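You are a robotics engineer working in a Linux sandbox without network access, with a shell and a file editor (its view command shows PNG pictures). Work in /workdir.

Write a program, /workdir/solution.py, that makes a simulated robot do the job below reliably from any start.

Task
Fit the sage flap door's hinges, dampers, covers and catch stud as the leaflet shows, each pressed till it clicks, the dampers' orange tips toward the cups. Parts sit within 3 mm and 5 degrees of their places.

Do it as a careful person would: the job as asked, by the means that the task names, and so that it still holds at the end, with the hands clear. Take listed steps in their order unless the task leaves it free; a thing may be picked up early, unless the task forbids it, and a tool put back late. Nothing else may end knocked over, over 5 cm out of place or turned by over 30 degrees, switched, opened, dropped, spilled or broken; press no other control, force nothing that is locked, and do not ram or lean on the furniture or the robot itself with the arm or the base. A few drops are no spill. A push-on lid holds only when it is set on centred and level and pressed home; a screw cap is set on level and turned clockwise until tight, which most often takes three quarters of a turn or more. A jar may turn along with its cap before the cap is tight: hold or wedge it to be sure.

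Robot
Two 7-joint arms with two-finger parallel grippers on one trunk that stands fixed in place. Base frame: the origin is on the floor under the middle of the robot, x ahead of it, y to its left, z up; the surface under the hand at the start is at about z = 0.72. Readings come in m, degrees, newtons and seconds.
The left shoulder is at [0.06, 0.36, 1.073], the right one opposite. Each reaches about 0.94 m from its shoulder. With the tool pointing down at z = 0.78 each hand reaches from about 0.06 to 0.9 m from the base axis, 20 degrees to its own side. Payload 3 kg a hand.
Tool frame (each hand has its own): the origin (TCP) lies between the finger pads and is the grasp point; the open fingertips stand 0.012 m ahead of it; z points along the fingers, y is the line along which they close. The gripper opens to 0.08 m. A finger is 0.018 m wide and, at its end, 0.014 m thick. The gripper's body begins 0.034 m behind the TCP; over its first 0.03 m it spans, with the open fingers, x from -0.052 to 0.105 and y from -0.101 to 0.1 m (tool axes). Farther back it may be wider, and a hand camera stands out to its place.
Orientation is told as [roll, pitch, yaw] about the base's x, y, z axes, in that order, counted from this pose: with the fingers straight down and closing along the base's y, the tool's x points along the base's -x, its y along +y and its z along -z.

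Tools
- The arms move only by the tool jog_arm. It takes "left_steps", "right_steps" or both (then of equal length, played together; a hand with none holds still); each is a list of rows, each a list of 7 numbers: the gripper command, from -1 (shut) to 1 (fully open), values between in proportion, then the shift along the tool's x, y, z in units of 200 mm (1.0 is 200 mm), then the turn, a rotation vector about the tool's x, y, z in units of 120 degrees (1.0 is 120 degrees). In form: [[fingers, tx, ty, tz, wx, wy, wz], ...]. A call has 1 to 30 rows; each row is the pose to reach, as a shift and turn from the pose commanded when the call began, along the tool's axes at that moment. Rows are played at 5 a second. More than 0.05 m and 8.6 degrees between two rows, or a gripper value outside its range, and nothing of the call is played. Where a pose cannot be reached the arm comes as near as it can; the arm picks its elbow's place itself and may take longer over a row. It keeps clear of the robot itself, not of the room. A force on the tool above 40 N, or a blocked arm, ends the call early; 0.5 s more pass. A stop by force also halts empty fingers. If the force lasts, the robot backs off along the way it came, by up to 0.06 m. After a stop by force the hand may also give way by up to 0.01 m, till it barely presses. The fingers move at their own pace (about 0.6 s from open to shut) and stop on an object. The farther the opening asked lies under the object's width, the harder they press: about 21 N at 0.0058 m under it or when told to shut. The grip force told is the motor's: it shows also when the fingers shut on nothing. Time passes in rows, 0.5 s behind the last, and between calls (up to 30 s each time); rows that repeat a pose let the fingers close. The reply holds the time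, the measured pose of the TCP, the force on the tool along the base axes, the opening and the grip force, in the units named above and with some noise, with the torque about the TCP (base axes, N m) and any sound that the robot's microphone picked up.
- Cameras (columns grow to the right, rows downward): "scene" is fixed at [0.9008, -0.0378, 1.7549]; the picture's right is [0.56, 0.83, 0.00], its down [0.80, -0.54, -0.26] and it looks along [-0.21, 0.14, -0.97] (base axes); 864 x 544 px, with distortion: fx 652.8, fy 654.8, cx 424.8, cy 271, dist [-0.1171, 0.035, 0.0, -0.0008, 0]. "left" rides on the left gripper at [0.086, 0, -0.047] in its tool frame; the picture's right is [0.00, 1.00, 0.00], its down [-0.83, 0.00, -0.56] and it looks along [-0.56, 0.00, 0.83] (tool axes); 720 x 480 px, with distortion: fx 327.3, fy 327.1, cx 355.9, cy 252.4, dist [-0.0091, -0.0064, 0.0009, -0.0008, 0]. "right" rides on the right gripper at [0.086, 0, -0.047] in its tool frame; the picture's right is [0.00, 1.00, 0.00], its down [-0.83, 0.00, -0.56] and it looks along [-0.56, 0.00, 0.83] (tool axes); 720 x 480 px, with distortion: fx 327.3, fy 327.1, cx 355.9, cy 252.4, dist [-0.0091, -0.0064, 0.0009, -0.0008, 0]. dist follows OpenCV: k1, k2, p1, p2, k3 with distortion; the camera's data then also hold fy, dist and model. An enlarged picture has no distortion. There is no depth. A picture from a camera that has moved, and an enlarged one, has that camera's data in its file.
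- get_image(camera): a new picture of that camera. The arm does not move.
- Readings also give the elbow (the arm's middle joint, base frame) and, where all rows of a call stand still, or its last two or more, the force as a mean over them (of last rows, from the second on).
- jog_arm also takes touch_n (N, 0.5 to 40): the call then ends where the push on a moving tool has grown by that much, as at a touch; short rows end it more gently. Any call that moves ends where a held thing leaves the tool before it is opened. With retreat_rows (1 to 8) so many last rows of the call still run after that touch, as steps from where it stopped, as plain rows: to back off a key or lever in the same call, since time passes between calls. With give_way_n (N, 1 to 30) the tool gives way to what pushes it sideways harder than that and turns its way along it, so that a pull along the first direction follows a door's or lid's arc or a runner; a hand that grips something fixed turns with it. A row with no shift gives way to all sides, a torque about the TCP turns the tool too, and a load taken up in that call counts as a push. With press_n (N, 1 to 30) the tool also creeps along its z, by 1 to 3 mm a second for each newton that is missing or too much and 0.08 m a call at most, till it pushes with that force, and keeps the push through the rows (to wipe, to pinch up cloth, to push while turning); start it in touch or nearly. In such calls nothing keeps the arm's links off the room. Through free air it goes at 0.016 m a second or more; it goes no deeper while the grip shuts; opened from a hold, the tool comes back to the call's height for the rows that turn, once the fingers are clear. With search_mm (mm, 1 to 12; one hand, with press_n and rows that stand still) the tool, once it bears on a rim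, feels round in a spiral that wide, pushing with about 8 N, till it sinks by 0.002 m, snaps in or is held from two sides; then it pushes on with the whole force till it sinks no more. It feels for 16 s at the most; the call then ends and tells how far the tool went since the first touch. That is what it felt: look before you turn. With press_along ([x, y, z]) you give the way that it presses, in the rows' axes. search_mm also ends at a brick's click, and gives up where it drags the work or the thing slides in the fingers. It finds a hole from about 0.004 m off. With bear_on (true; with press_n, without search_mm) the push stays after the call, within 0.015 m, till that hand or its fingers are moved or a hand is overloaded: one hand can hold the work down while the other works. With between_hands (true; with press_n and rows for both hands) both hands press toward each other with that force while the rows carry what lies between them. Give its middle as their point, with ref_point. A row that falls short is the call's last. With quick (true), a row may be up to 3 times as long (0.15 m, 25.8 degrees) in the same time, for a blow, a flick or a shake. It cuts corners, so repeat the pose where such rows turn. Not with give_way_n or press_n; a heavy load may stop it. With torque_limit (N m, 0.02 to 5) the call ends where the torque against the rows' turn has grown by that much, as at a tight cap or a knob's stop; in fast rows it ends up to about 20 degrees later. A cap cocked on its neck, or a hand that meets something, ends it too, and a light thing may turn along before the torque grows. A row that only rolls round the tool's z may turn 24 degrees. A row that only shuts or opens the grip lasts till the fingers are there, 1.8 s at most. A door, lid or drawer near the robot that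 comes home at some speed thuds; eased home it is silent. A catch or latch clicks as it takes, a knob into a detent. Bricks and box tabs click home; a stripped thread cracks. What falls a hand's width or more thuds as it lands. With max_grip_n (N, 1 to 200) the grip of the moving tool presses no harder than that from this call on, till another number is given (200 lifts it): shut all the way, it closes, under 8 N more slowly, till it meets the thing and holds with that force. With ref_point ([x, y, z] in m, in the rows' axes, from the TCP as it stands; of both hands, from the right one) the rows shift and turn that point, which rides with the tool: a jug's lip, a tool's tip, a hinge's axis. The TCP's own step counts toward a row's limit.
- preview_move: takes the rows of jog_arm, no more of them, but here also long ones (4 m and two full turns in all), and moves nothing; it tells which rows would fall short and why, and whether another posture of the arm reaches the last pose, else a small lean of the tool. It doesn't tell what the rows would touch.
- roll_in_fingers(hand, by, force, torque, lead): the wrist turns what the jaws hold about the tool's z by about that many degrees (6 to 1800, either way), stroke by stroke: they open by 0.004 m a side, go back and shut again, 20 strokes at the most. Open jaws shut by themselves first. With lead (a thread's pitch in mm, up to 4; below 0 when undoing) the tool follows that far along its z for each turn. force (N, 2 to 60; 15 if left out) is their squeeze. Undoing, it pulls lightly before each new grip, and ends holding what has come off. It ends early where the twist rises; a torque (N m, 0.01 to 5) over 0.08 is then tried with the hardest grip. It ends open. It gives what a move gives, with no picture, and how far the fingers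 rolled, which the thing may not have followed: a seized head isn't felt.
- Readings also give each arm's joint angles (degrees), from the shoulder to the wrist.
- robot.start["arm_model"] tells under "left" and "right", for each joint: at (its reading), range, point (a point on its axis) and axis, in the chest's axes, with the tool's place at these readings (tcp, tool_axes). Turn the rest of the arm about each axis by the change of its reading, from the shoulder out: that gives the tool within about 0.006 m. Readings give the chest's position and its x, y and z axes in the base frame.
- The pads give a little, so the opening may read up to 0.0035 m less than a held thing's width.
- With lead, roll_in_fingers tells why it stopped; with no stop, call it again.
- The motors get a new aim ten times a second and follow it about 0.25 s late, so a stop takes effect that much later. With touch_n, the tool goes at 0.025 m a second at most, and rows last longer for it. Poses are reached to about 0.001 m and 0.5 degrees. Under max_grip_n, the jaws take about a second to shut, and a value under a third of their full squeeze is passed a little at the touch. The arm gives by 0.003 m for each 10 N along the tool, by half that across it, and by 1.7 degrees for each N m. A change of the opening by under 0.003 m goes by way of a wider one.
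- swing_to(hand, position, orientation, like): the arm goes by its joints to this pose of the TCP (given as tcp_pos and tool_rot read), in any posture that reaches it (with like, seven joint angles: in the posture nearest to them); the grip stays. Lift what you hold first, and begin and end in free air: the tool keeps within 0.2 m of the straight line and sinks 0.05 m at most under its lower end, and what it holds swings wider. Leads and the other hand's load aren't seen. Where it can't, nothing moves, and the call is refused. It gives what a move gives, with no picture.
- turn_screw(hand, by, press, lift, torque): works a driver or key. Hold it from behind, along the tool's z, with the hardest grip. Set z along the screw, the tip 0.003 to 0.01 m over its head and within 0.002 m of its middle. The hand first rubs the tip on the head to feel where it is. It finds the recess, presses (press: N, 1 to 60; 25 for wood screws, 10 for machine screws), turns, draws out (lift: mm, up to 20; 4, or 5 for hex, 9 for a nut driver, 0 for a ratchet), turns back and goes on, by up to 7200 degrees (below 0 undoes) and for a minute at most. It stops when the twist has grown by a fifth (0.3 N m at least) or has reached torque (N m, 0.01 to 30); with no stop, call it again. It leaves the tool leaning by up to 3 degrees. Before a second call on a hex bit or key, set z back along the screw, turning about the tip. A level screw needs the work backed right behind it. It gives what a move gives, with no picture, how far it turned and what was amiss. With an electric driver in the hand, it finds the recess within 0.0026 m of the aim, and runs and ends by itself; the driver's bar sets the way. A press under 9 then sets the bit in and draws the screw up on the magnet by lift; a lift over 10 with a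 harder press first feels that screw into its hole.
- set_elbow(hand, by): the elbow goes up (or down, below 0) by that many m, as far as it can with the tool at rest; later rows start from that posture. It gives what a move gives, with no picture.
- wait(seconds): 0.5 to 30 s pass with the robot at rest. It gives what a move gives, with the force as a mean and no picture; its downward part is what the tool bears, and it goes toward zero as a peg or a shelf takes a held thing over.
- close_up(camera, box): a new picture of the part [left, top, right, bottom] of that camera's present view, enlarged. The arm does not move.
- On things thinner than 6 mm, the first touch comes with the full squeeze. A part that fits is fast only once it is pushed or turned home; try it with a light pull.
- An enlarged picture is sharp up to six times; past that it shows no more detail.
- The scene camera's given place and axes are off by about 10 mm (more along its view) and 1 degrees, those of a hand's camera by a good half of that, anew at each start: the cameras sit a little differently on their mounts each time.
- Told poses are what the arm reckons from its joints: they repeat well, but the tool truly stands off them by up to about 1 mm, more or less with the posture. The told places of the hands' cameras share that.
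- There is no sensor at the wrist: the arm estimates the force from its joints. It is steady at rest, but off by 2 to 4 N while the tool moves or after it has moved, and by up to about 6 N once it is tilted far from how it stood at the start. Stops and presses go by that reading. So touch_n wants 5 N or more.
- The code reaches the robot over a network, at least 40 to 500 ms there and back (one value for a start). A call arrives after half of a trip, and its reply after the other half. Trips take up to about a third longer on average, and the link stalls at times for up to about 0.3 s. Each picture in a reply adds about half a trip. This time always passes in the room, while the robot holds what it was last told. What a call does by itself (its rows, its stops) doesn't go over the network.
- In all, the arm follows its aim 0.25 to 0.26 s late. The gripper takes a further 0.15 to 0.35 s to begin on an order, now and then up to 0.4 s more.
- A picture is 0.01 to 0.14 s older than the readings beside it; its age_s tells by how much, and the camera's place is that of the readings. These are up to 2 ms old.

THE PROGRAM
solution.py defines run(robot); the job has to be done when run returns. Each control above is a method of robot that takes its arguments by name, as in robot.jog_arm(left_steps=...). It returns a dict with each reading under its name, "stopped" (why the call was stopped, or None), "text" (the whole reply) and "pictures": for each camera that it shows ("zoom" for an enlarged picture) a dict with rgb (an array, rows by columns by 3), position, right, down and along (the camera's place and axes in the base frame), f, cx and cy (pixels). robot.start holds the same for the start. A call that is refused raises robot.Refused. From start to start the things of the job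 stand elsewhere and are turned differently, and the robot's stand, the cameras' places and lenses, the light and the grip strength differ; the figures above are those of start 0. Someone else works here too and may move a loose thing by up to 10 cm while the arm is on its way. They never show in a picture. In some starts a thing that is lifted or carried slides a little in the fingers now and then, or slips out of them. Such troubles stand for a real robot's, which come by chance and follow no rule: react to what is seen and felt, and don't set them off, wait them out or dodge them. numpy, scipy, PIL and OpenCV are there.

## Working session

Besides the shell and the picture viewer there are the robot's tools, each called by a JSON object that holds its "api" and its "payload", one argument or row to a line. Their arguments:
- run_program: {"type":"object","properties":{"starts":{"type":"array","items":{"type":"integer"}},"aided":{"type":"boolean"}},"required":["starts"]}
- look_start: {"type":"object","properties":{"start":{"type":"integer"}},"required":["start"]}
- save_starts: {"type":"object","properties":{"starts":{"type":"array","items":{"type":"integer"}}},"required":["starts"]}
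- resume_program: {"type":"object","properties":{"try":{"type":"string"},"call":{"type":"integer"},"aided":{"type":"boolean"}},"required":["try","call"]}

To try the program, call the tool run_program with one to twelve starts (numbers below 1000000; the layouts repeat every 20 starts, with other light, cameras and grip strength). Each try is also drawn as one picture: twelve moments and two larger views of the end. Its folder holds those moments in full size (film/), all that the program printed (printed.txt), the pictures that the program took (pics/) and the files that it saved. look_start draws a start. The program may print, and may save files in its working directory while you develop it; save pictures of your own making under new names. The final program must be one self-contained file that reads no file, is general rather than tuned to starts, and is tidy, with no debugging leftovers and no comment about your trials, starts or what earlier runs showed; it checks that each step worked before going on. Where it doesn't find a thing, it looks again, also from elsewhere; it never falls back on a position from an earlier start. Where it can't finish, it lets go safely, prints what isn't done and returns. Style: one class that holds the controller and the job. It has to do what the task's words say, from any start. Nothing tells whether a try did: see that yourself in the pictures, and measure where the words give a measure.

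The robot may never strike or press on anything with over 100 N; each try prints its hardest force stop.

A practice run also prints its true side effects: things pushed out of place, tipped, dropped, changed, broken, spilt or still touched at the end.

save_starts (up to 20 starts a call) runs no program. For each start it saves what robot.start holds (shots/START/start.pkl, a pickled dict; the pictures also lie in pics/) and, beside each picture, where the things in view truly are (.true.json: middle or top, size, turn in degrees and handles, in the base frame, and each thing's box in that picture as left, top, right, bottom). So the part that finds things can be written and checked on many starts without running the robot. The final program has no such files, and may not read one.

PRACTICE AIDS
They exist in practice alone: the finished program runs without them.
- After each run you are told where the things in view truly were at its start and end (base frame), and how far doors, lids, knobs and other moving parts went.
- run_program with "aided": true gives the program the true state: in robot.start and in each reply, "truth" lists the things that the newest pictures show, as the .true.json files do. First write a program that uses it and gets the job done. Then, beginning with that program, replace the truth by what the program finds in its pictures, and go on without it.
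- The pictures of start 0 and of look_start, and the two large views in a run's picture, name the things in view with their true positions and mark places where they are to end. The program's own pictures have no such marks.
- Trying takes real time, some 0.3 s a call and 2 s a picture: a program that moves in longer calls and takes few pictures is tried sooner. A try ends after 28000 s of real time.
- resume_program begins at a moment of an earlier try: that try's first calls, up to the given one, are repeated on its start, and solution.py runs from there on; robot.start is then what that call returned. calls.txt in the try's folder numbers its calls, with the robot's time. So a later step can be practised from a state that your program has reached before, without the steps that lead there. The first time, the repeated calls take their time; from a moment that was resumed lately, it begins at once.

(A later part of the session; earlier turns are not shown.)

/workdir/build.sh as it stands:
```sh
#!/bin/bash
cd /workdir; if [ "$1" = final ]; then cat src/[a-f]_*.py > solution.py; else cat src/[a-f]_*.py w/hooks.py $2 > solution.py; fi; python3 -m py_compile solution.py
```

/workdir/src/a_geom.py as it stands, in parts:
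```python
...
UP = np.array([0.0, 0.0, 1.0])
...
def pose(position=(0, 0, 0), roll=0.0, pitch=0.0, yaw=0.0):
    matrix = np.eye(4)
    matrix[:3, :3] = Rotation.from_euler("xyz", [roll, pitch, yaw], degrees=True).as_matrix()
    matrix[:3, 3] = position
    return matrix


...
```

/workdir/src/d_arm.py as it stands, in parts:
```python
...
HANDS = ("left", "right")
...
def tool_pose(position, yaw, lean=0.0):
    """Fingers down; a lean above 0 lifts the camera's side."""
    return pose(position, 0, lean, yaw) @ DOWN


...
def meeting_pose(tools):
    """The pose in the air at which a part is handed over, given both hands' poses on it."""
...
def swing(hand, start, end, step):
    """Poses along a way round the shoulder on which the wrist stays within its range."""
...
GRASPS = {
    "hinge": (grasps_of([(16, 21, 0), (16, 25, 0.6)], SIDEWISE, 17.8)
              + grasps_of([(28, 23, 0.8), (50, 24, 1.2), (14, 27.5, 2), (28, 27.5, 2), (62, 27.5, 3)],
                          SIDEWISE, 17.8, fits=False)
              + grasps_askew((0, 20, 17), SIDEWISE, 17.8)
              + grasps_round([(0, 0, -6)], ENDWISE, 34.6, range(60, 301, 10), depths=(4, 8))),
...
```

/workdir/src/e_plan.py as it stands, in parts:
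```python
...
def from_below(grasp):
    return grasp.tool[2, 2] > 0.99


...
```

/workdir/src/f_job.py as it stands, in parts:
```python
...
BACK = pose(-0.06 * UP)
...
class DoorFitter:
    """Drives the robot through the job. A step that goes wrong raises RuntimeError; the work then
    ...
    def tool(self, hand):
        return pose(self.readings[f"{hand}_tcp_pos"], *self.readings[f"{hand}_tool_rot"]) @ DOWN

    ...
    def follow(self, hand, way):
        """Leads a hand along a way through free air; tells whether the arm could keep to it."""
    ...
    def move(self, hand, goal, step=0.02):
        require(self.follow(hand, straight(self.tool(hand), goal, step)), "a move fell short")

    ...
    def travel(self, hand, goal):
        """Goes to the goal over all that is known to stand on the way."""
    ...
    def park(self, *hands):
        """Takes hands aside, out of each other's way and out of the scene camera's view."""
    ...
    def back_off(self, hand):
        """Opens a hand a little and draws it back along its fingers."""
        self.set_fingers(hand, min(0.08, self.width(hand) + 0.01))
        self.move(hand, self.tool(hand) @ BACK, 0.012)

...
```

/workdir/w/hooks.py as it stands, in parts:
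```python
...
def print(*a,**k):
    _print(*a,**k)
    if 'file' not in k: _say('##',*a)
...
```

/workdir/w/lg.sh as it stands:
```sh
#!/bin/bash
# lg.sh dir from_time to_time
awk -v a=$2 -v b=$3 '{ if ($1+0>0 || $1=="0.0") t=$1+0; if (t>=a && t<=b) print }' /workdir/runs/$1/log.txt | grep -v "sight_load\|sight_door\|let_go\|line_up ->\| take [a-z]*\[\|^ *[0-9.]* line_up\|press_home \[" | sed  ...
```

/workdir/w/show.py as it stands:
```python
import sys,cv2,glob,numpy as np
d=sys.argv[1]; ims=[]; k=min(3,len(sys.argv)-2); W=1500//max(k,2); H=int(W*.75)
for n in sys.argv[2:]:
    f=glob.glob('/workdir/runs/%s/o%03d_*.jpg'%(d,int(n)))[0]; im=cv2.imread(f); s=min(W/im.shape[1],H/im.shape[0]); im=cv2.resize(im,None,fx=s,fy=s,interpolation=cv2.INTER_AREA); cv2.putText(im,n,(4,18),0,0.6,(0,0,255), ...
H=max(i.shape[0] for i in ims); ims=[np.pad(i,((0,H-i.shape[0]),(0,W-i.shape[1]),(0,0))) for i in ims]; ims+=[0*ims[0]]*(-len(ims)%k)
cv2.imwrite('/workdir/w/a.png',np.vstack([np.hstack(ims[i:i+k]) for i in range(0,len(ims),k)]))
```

```bash
cd /workdir; w/lg.sh 025_start161 596 680 260 | grep -v "fit o\|seen"; echo; w/lg.sh 025_start173 592 690 260 | grep -v "fit o\|seen"; grep "fit o.*stud\|fit o.*cover" runs/025_start173/log.txt | tail -8;  grep "fit o.*cover" runs/025_start163/log.txt | tail -4; grep "parts o" runs/025_start1[67]3/log.txt | tail -30 | awk '{print $1,$2,$4}' | tr '\n' ' '
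```

```text
 596.8 ## -> h18 h0 d0 d0 c179 s92 c0
 596.8 ## 597 try c179
 596.8 set_aside cover[508.2 -232.7 744.7 | -179.4 -0.2 28.4]
 596.8 approach cover[508.2 -232.7 744.7 | -179.4 -0.2 28.4] 
 603.0 sight_part right cover[508.2 -232.7 744.7 | -179.4 -0.2 28.4]
 603.0 approach -> right cost 0.8 grasp [0.0 -0.0 -10.0 | -180.0 0.0 90.0] open 36
 607.2 play right 9 {'touch_n': 8} left [0. 0.2 0.3] 0.1deg z 755.6 F [0.4, 0.3, 1.8] w 0.0367
 608.8 play right 3 {} left [-0.1 0. 0. ] 0.0deg z 755.6 F [0.53, 0.21, 1.87] w 0.0238
 610.3 hand_over
 620.0 held [-0.1 0.2 10.0 | -0.3 -0.1 89.9]
 630.8 play left 3 {} left [ 0.1 0.1 -0.4] 0.0deg z 999.5 F [1.11, 2.4, 3.49] w 0.0324
 630.8 back_off right
 641.2 unwind right [250.0 -720.0 1050.0 | 180.0 0.0 135.0]
 642.9 parked right [-23, -29, -37, 145, -20, 60, -1] [-0.046, -0.368, 1.382]
 642.9 hand_over -> left cost 2.7 grasp [0.0 0.0 8.5 | 0.0 0.0 0.0] open 45
 642.9 put_down [494.0 -235.7 751.7 | 0.0 0.0 -90.4]
 647.4 play left 10 {} left [ 3.4 67.8 12.3] 33.2deg z 962.3 F [-0.7, -1.4, -0.4] w 0.0324 J [163.7, -79.9, -91.3, 101.2, -73.5, 64.4, 16.1]
 648.3 play left 5 {} left [ 3. 67.7 12.4] 33.1deg z 962.4 F [-0.6, -1.5, -0.7] w 0.0324 J [163.7, -79.9, -91.3, 101.2, -73.4, 64.3, 16.1]
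 649.3 unwind left [494.0 -235.7 970.0 | 180.0 0.0 89.6]
 649.3 ## ! it found no way there; nothing moved
 649.3 recover
 649.3 put_down [494.0 -235.7 751.7 | 0.0 0.0 -90.4]
 650.3 play left 6 {} left [ 3.1 67.8 19.9] 33.1deg z 969.9 F [-1.7, -0.8, -0.5] w 0.0324 J [163.7, -79.4, -90.8, 101.0, -72.8, 64.8, 16.0]
 651.1 play left 5 {} left [ 3.1 67.8 20. ] 33.1deg z 970.0 F [-1.6, -0.8, -0.5] w 0.0324 J [163.7, -79.4, -90.8, 101.0, -72.8, 64.8, 16.0]
 652.2 unwind left [494.0 -235.7 970.0 | 180.0 0.0 89.6]
 658.5 play left 28 {'touch_n': 6} left [ 0.3 -0. 0.3] 0.0deg z 860.3 F [-0.2, 0.8, 0.5] w 0.0324
 661.8 survey
 673.7 unwind left [250.0 720.0 1050.0 | -180.0 0.0 -135.0]
 676.0 parked left [-23, -29, -37, 145, -20, 60, -1] [-0.048, 0.3681, 1.381]
 676.0 parked right [-23, -29, -37, 145, -20, 60, -1] [-0.0472, -0.3679, 1.3821]
 676.0 study cover[482.2 -206.3 751.7 | -1.3 1.1 -33.4]

 621.6 sight_part left cover[517.9 12.3 724.7 | -179.2 1.0 88.1]
 621.6 approach -> left cost 0.9 grasp [0.0 -0.0 -10.0 | -180.0 0.0 90.0] open 36
 626.6 play left 9 {'touch_n': 8} left [ 0.3 -0.4 0.2] 0.2deg z 734.9 F [0.7, 0.7, 1.2] w 0.0364
 628.4 play left 3 {} left [0.1 0.1 0. ] 0.0deg z 734.9 F [0.5, 0.31, 1.12] w 0.0236
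 629.9 hand_over
 641.2 held [0.9 -0.2 9.9 | -0.7 -0.3 90.0]
 652.8 play right 3 {} left [ 0. -0.2 -0.4] 0.1deg z 999.9 F [-0.53, 1.78, -3.84] w 0.0322
 652.8 back_off left
 663.8 unwind left [250.0 720.0 1050.0 | -180.0 0.0 -135.0]
 665.1 parked left [-23, -29, -37, 145, -20, 60, -1] [-0.0459, 0.368, 1.3821]
 665.1 hand_over -> right cost 3.6 grasp [0.0 0.0 8.5 | 0.0 0.0 180.0] open 45
 665.1 put_down [502.8 179.5 751.7 | 0.0 0.0 -43.0]
 671.0 play right 12 {} left [ -1.3 -34.3 8.6] 28.3deg z 958.6 F [-0.5, 1.3, 0.3] w 0.032 J [163.7, -74.4, -93.0, 101.1, -71.0, 69.3, -30.6]
 672.0 play right 5 {} left [ -1.5 -34.1 8.7] 27.9deg z 958.7 F [0.3, 0.3, -0.7] w 0.032 J [163.7, -76.4, -91.7, 100.9, -72.7, 71.0, -30.8]
 673.2 unwind right [502.8 179.5 970.0 | 180.0 0.0 -43.0]
 673.2 ## ! it found no way there; nothing moved
 673.2 recover
 673.2 put_down [502.8 179.5 751.7 | 0.0 0.0 -43.0]
 674.4 play right 5 {} left [ -1.5 -34.2 20. ] 27.8deg z 970.0 F [-0.4, 1.4, -1.5] w 0.032 J [163.7, -75.7, -90.9, 100.6, -71.8, 71.7, -30.9]
 675.4 play right 4 {} left [ -1.4 -34.2 20. ] 27.8deg z 970.0 F [-0.6, 1.5, -1.5] w 0.032 J [163.7, -75.7, -90.9, 100.6, -71.8, 71.7, -30.9]
 676.5 unwind right [502.8 179.5 970.0 | 180.0 0.0 -43.0]
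 685.9 held [0.8 0.2 7.7 | -180.0 -0.3 0.3]
 689.8 play right 5 {'touch_n': 6} left [-0. 0.8 2.5] 0.2deg z 759.8 F [-1.0, -1.7, -0.4] w 0.032 TOUCH
 812.9    fit o077_cover 0.47 [625.2 270.3 722.8 | -179.5 -19.7 -134.9]
 812.9    fit o079_cover 0.53 [622.1 277.0 728.2 | -46.2 53.3 174.6]
 968.1    fit o089_cover 0.41 [495.8 129.0 728.5 | -39.4 85.2 -172.5]
 968.1    fit o091_cover 0.41 [492.5 124.6 728.6 | -174.5 -55.2 -139.2]
1008.8    fit o093_cover 0.44 [687.1 -56.1 726.6 | -3.4 -17.5 45.3]
1008.8    fit o095_cover 0.49 [686.6 -55.9 727.6 | -3.9 -27.3 46.7]
1059.6    fit o098_cover 0.46 [627.3 268.5 724.1 | 176.9 20.3 45.4]
1059.6    fit o100_cover 0.46 [623.6 270.5 725.3 | 4.4 -52.5 41.5]
 335.6    fit o033_cover 0.79 [617.9 -242.5 730.8 | -0.5 0.2 -113.1]
 335.6    fit o034_cover 0.79 [617.7 -242.4 731.1 | -0.7 0.3 -113.0]
 474.7    fit o045_cover 0.76 [697.6 -31.2 752.0 | -0.6 -0.3 -35.8]
 500.9    fit o049_cover 0.78 [864.7 -16.9 732.3 | -165.9 89.5 68.8]
runs/025_start163/log.txt: 500.9 o050_survey runs/025_start163/log.txt: 682.7 o066_survey runs/025_start163/log.txt: 699.7 o068_survey runs/025_start163/log.txt: 699.7 o070_survey runs/025_start163/log.txt: 699.7 o072_survey runs/025_start163/log.txt: 699.7 o074_survey runs/025_start163/log.txt: 699.7 o076_survey runs/025_start163/log.txt: 699.7 o078_survey runs/025_start163/log.txt: 699.7 o080_survey runs/025_start173/log.txt: 266.6 o032_survey runs/025_start173/log.txt: 518.4 o054_survey runs/025_start173/log.txt: 591.5 o061_survey runs/025_start173/log.txt: 760.7 o075_survey runs/025_start173/log.txt: 812.9 o080_survey runs/025_start173/log.txt:1008.8 parts 49s runs/025_start173/log.txt:1059.6 parts 22s runs/025_start173/log.txt:1093.0 parts 20s runs/025_start173/log.txt:1093.0 parts 8s runs/025_start173/log.txt:1093.0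 parts 19s runs/025_start173/log.txt:1093.0 parts 8s runs/025_start173/log.txt:1093.0 parts 21s runs/025_start173/log.txt:1093.0 parts 8s runs/025_start173/log.txt:1093.0 parts 21s runs/025_start173/log.txt:1093.0 parts 9s runs/025_start173/log.txt:1093.0 parts 22s runs/025_start173/log.txt:1093.0 parts 8s runs/025_start173/log.txt:1093.0 parts 22s runs/025_start173/log.txt:1093.0 parts 8s runs/025_start173/log.txt:1093.0 parts 21s runs/025_start173/log.txt:1093.0 parts 8s 
```

```bash
cd /workdir; python3 w/show.py 025_start173 78 79 80 94 95 53; grep "seen cover\|study ->\|parts o" runs/025_start173/log.txt | sed -n '8,40p' | cut -c1-100; grep -B3 "slipped" runs/0{14,16,17,18,19,20}*/log.txt | grep -v "^--" | cut -c1-170 | tail -50
```

```text
 175.0    seen cover[693.1 -57.1 731.9 | 0.2 5.1 46.1] 0.52
 204.1    study -> False
 225.7    study -> True
 225.7    seen cover[687.9 -151.5 731.9 | -0.2 1.9 140.7] 0.47
 240.5    study -> True
 266.6    study -> True
 266.6    parts o032_survey 53s door [653.5 121.2 740.8 | 0.0 0.0 -43.0] clutter 4 loose 7
 457.4    study -> True
 457.4    seen cover[522.0 12.6 731.8 | -2.1 -1.7 87.6] 0.64
 477.7    study -> True
 491.4    study -> True
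 491.4    seen cover[1069.2 91.2 731.9 | 0.8 -1.1 45.1] 0.41
 491.4    study -> False
 491.4    seen cover[693.1 -57.1 731.9 | -0.1 -5.0 -133.8] 0.34
 518.4    study -> False
 518.4    parts o054_survey 37s door [653.5 121.2 740.8 | 0.0 0.0 -43.0] clutter 4 loose 5
 579.7    study -> True
 579.7    seen cover[621.4 274.1 733.2 | 22.4 89.8 -110.3] 0.44
 591.5    study -> True
 591.5    parts o061_survey 42s door [653.5 121.2 740.8 | 0.0 0.0 -43.0] clutter 4 loose 7
 708.1    seen cover[502.3 180.0 751.8 | -0.6 -2.0 -42.7] 0.65
 746.8    study -> True
 746.8    seen cover[1072.0 98.5 731.9 | -0.0 5.5 -135.0] 0.40
 746.8    study -> False
 746.8    seen cover[496.5 125.9 732.0 | 0.1 -5.8 -133.0] 0.35
 760.7    study -> False
 760.7    parts o075_survey 37s door [653.5 121.2 740.8 | 0.0 0.0 -43.0] clutter 4 loose 6
 786.3    seen cover[621.4 274.1 733.2 | 23.2 89.8 -109.4] 0.44
 812.9    study -> True
 812.9    parts o080_survey 30s door [653.5 121.2 740.8 | 0.0 0.0 -43.0] clutter 4 loose 7
 910.2    study -> True
 928.1    seen cover[502.4 180.0 752.2 | 0.4 1.8 137.2] 0.66
 928.1    seen cover[1069.2 91.2 731.9 | -0.1 1.0 -135.0] 0.28
runs/014_start45/log.txt- 681.8      play right 3 {} left [-0.2 -0.8  0.3] 0.0deg z 782.0 F [0.8, 1.0, 0.5] w 0.0239
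runs/014_start45/log.txt- 681.8 put_down [650.9 -31.4 751.6 | 0.0 0.0 -75.1]
runs/014_start45/log.txt- 685.4      play right 6 {'touch_n': 6} left [ 0.3  1.  13.5] 0.3deg z 768.4 F [0.6, -0.4, 0.3] w 0.002 stops so far: 1, the hardest at 40 N stop
runs/014_start45/log.txt: 685.4 ## Setback: the cover slipped out of the fingers.
runs/014_start45/log.txt-4670.0      play left 3 {} left [ 0.6  0.6 -0.2] 0.0deg z 780.8 F [1.2, 1.9, -1.1] w 0.0239 stops so far: 1, the hardest at 40 N
runs/014_start45/log.txt-4670.0 put_down [628.0 55.7 751.6 | 0.0 0.0 -75.1]
runs/014_start45/log.txt-4671.1      play left 1 {} left [0.  0.4 0.4] 0.3deg z 781.2 F [1.7, 1.4, -0.3] w 0.0 stops so far: 1, the hardest at 40 N stopped in row 1 (left
runs/014_start45/log.txt:4671.1 ## Setback: the cover slipped out of the fingers.
runs/014_start45/log.txt-8805.6      play left 1 {} left [ 0.3 -0.4  0. ] 0.2deg z 782.1 F [3.1, 0.1, -0.7] w 0.0239 stops so far: 1, the hardest at 40 N
runs/014_start45/log.txt-8806.6      play left 1 {} left [ 0.7 -0.   0.6] 0.3deg z 777.2 F [2.9, 0.4, -1.8] w 0.0239 stops so far: 1, the hardest at 40 N
runs/014_start45/log.txt-8807.8      play left 6 {'touch_n': 6} left [-0.4  0.1 20. ] 0.3deg z 774.6 F [1.9, 0.7, -2.3] w 0.0 stops so far: 1, the hardest at 40 N stopped
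runs/014_start45/log.txt:8807.8 ## Setback: the cover slipped out of the fingers.
runs/014_start47/log.txt- 176.2      play right 3 {} left [ 0.7 -0.2  0. ] 0.0deg z 759.8 F [0.8, 0.4, -1.5] w 0.024
runs/014_start47/log.txt- 176.2 put_down [735.2 -80.6 751.7 | 0.0 0.0 -90.8]
runs/014_start47/log.txt- 180.0      play right 13 {} left [-10.  -29.2   0.4] 20.4deg z 776.9 F [0.2, 0.0, -1.5] w 0.0 stopped in row 12 (right hand): the held thing lef
runs/014_start47/log.txt: 180.0 ## Setback: the cover slipped out of the fingers.
runs/016_start48/log.txt- 208.7      play left 9 {'touch_n': 8} left [ 0.6 -0.1  0.4] 0.1deg z 739.5 F [-0.2, 0.5, -0.3] w 0.0366
runs/016_start48/log.txt- 210.3      play left 3 {} left [-0.2  0.1  0. ] 0.5deg z 739.5 F [-0.51, -0.55, -0.21] w 0.0239
runs/016_start48/log.txt- 211.7 line_up [-115.0 91.3 23.3 | 0.0 0.0 0.0]
runs/016_start48/log.txt: 216.9 ## Setback: the damper slipped out of the fingers.
runs/020_start110/log.txt- 410.4      play left 3 {} left [-0.1  0.1  0. ] 0.0deg z 765.5 F [0.01, 0.07, 1.99] w 0.0061
runs/020_start110/log.txt- 411.8 hand_over
runs/020_start110/log.txt- 417.6      play left 9 {} left [0.7 0.  0.6] 0.0deg z 950.6 F [-0.6, -0.4, 1.1] w 0.0 heard: thud stopped in row 9 (left hand): the held thing 
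runs/020_start110/log.txt: 417.6 ## Setback: the stud slipped out of the fingers.
runs/020_start111/log.txt- 126.3 put_down [765.7 -125.5 751.7 | 0.0 0.0 -43.8]
runs/020_start111/log.txt- 127.6      play right 3 {} left [ 0.5 -0.1  0.1] 0.0deg z 786.8 F [0.3, 0.0, 0.1] w 0.0238
runs/020_start111/log.txt- 130.1      play right 9 {} left [-3.7 -5.5  0.8] 8.3deg z 787.5 F [1.5, 1.2, 1.3] w 0.0 stopped in row 9 (right hand): the held thing left the 
runs/020_start111/log.txt: 130.1 ## Setback: the cover slipped out of the fingers.
runs/020_start111/log.txt- 496.6      play left 3 {} left [0.1 0.  0. ] 0.1deg z 759.0 F [-2.08, 0.49, -0.7] w 0.0177
runs/020_start111/log.txt- 498.0 line_up [-115.0 68.5 0.0 | 0.0 0.0 0.0]
runs/020_start111/log.txt- 501.2      play left 8 {} left [-32.5   3.   -0.9] 3.6deg z 799.2 F [-1.2, 2.0, -0.3] w 0.0 stopped in row 8 (left hand): the held thing left t
runs/020_start111/log.txt: 501.2 ## Setback: the hinge slipped out of the fingers.
```

View /workdir/w/a.png

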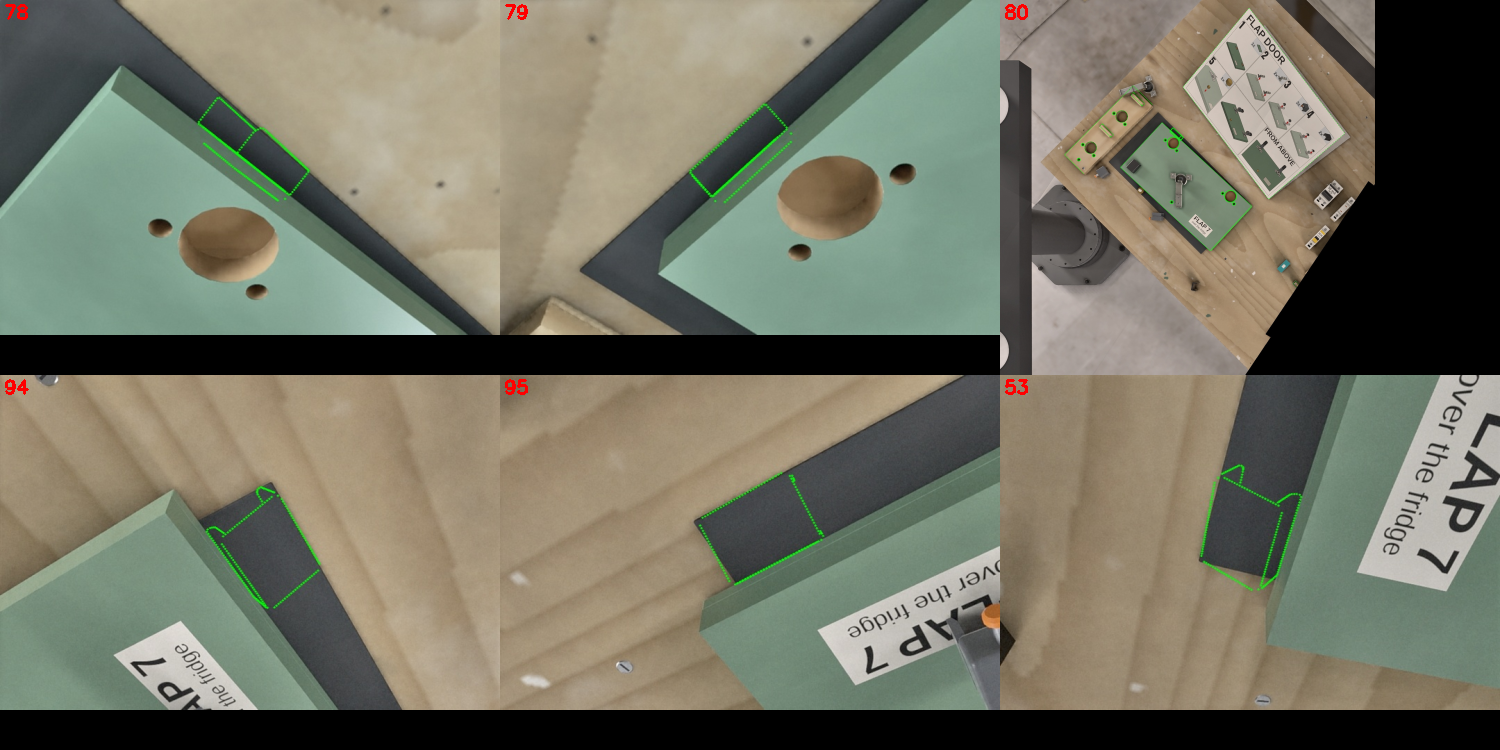

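```bash
cd /workdir; cat > w/x5.py <<'E'
def run(robot):
    t=time.time(); f=DoorFitter(robot); f.troubles=(RuntimeError,robot.Refused); w=f.world
    J=lambda h: np.round(f.readings[h+'_joint angles']).astype(int).tolist()
    for j in robot.start['arm_model']['left']['joints'] if 'joints' in robot.start['arm_model']['left'] else [robot.start['arm_model']['left']]: print(str(j)[:900])
    g0=[g for g in GRASPS['cover'] if from_below(g)][0]
    for z,elbow in ((1.0,1),(0.92,0),(0.92,1)):
      for spin in (0,180):
        try:
            f.park(*HANDS)
            tools={'right':g0.tool,'left':tool_pose((0,0,0.0085),spin)}
            at=meeting_pose(tools); at[2,3]=z
            f.travel('right',at@tools['right']); f.travel('left',at@tools['left']@BACK); f.move('left',at@tools['left']@pose(-0.01*UP))
            print(z,elbow,spin,'x',np.round((at@tools['left'])[:3,0],1),np.round((at@tools['right'])[:3,0],1),'L',J('left'),'R',J('right'))
            f.back_off('right'); f.park('right')
            if elbow: f.readings=robot.set_elbow(hand='left',by=0.3); print('   elbow',J('left'),f.readings['left_elbow'])
            goal=tool_pose((0.494,-0.236,0.95),-90.4+spin*0.5)
            print('   across',f.follow('left',swing('left',f.tool('left'),goal,0.04)),J('left'))
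        except f.troubles as e: print('!',e)
    print('sim %.0fs real %.0fs cpu %.0fs'%(f.readings['time_s'],time.time()-t,time.process_time()))
E
./build.sh dev w/x5.py
```

```text
(no output)
```

{"api": "run_program", "payload": {
  "starts": [1]
}}

```text
start 1: the program ran to its end; ended at 305 s after 115 calls; force stops 0; side effects: none; picture: runs/026_start1/film.png
truly, at the start (base frame, m): sage flap door middle [0.51, -0.116, 0.731], turned -91.0 degrees; press-in hinge middle [0.411, 0.155, 0.746], turned -90.0 degrees; soft-close damper middle [0.293, -0.156, 0.731], turned -7.0 degrees; arm cover middle [0.331, -0.318, 0.727], turned -61.0 degrees; press-in hinge middle [0.541, 0.155, 0.746], turned -90.0 degrees; soft-close damper middle [0.306, 0.033, 0.731], turned 85.0 degrees; arm cover middle [0.373, 0.07, 0.729], turned 32.0 degrees; catch stud middle [0.25, 0.064, 0.73], turned 59.0 degrees; flap door leaflet middle [0.785, -0.034, 0.794], turned -88.0 degrees; surge cartridge middle [0.535, -0.495, 0.732], turned -90.0 degrees; yellow socket breaker middle [0.664, -0.505, 0.761], turned -90.0 degrees; black leakage switch middle [0.775, -0.44, 0.761], turned -90.0 degrees; green light breaker middle [0.664, -0.555, 0.761], turned -90.0 degrees; surge protector base middle [0.775, -0.5, 0.749], turned -90.0 degrees; green earth bar middle [0.523, -0.58, 0.731], turned -90.0 degrees
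truly, at the end (base frame, m): sage flap door middle [0.51, -0.116, 0.731], turned -91.0 degrees; press-in hinge middle [0.411, 0.155, 0.746], turned -90.0 degrees; soft-close damper middle [0.293, -0.156, 0.731], turned -7.0 degrees; arm cover middle [0.331, -0.318, 0.727], turned -61.0 degrees; press-in hinge middle [0.541, 0.155, 0.746], turned -90.0 degrees; soft-close damper middle [0.306, 0.033, 0.731], turned 85.0 degrees; arm cover middle [0.373, 0.07, 0.729], turned 32.0 degrees; catch stud middle [0.25, 0.064, 0.73], turned 59.0 degrees; flap door leaflet middle [0.785, -0.034, 0.794], turned -88.0 degrees; surge cartridge middle [0.535, -0.495, 0.732], turned -90.0 degrees; yellow socket breaker middle [0.664, -0.505, 0.761], turned -90.0 degrees; blue neutral bar middle [0.523, -0.68, 0.731], turned -90.0 degrees; black leakage switch middle [0.775, -0.44, 0.761], turned -90.0 degrees; green earth bar middle [0.523, -0.58, 0.731], turned -90.0 degrees
{'at': [14.78, 14.05, 4.39, 106.05, -1.14, 59.87, 19.61], 'range': [[-164.0, 164.0], [-99.0, 99.0], [-164.0, 164.0], [6.0, 174.0], [-164.0, 164.0], [-33.0, 179.0], [-209.0, 119.0]], 'point': [[0.06, 0.36, 0.0], [0.06, 0.36, 0.0], [0.1342, 0.3404, 0.3065], [0.2097, 0.314, 0.2866], [0.5622, 0.1899, 0.1656], [0.5622, 0.1899, 0.1656], [0.6452, 0.1602, 0.0588]], 'axis': [[0.0, 0.0, -1.0], [0.2551, 0.9669, 0.0], [-0.2348, 0.0619, -0.9701], [0.3262, 0.9451, -0.0186], [-0.8151, 0.2912, 0.5008], [0.3357, 0.942, -0.0013], [-0.0007, 0.0017, 1.0]], 'slides': [False, False, False, False, False, False, False], 'tcp': [0.6453, 0.16, -0.0412], 'tool_axes': [[-1.0, 0.0, -0.0007], [0.0, 1.0, -0.0017], [0.0007, -0.0017, -1.0]]}
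1.0 1 0 x [-0.  0.  1.] [-1.  0. -0.] L [66, 13, -47, 142, 112, 88, 30] R [122, -83, -92, 143, 54, 8, -51]
   elbow [66, 13, -47, 142, 112, 88, 30] [0.166, 0.2691, 1.3678]
   across True [83, 50, -44, 74, 35, 69, -53]
1.0 1 180 x [-1. -0. -0.] [-0.  0.  1.] L [120, -78, -92, 143, 58, 14, -53] R [62, 13, -41, 141, 113, 86, 30]
   elbow [146, -16, -125, 141, 102, 69, -64] [0.2071, 0.3769, 1.3642]
   across False [164, -75, -94, 102, -68, 60, 81]
0.92 0 0 x [-0.  0.  1.] [-1.  0. -0.] L [61, 28, -41, 139, 118, 98, 24] R [125, -86, -102, 139, 55, 12, -62]
   across True [88, 54, -52, 74, 43, 72, -56]
0.92 0 180 x [-1. -0. -0.] [-0.  0.  1.] L [122, -86, -102, 141, 49, 13, -57] R [51, 26, -29, 138, 117, 93, 23]
   across False [164, -79, -94, 102, -73, 61, 82]
0.92 1 0 x [-0.  0.  1.] [-1.  0. -0.] L [61, 29, -42, 139, 118, 99, 25] R [128, -75, -104, 137, 70, 21, -71]
   elbow [29, 22, -10, 138, 110, 86, 20] [0.2371, 0.2778, 1.335]
   across True [64, 42, -13, 76, 10, 64, -42]
0.92 1 180 x [-1. -0. -0.] [-0.  0.  1.] L [122, -86, -103, 141, 48, 13, -57] R [61, 29, -39, 138, 120, 97, 25]
   elbow [162, -28, -143, 137, 101, 70, -74] [0.2701, 0.3741, 1.323]
   across False [164, -80, -94, 102, -74, 62, 82]
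sim 305s real 123s cpu 1s
```

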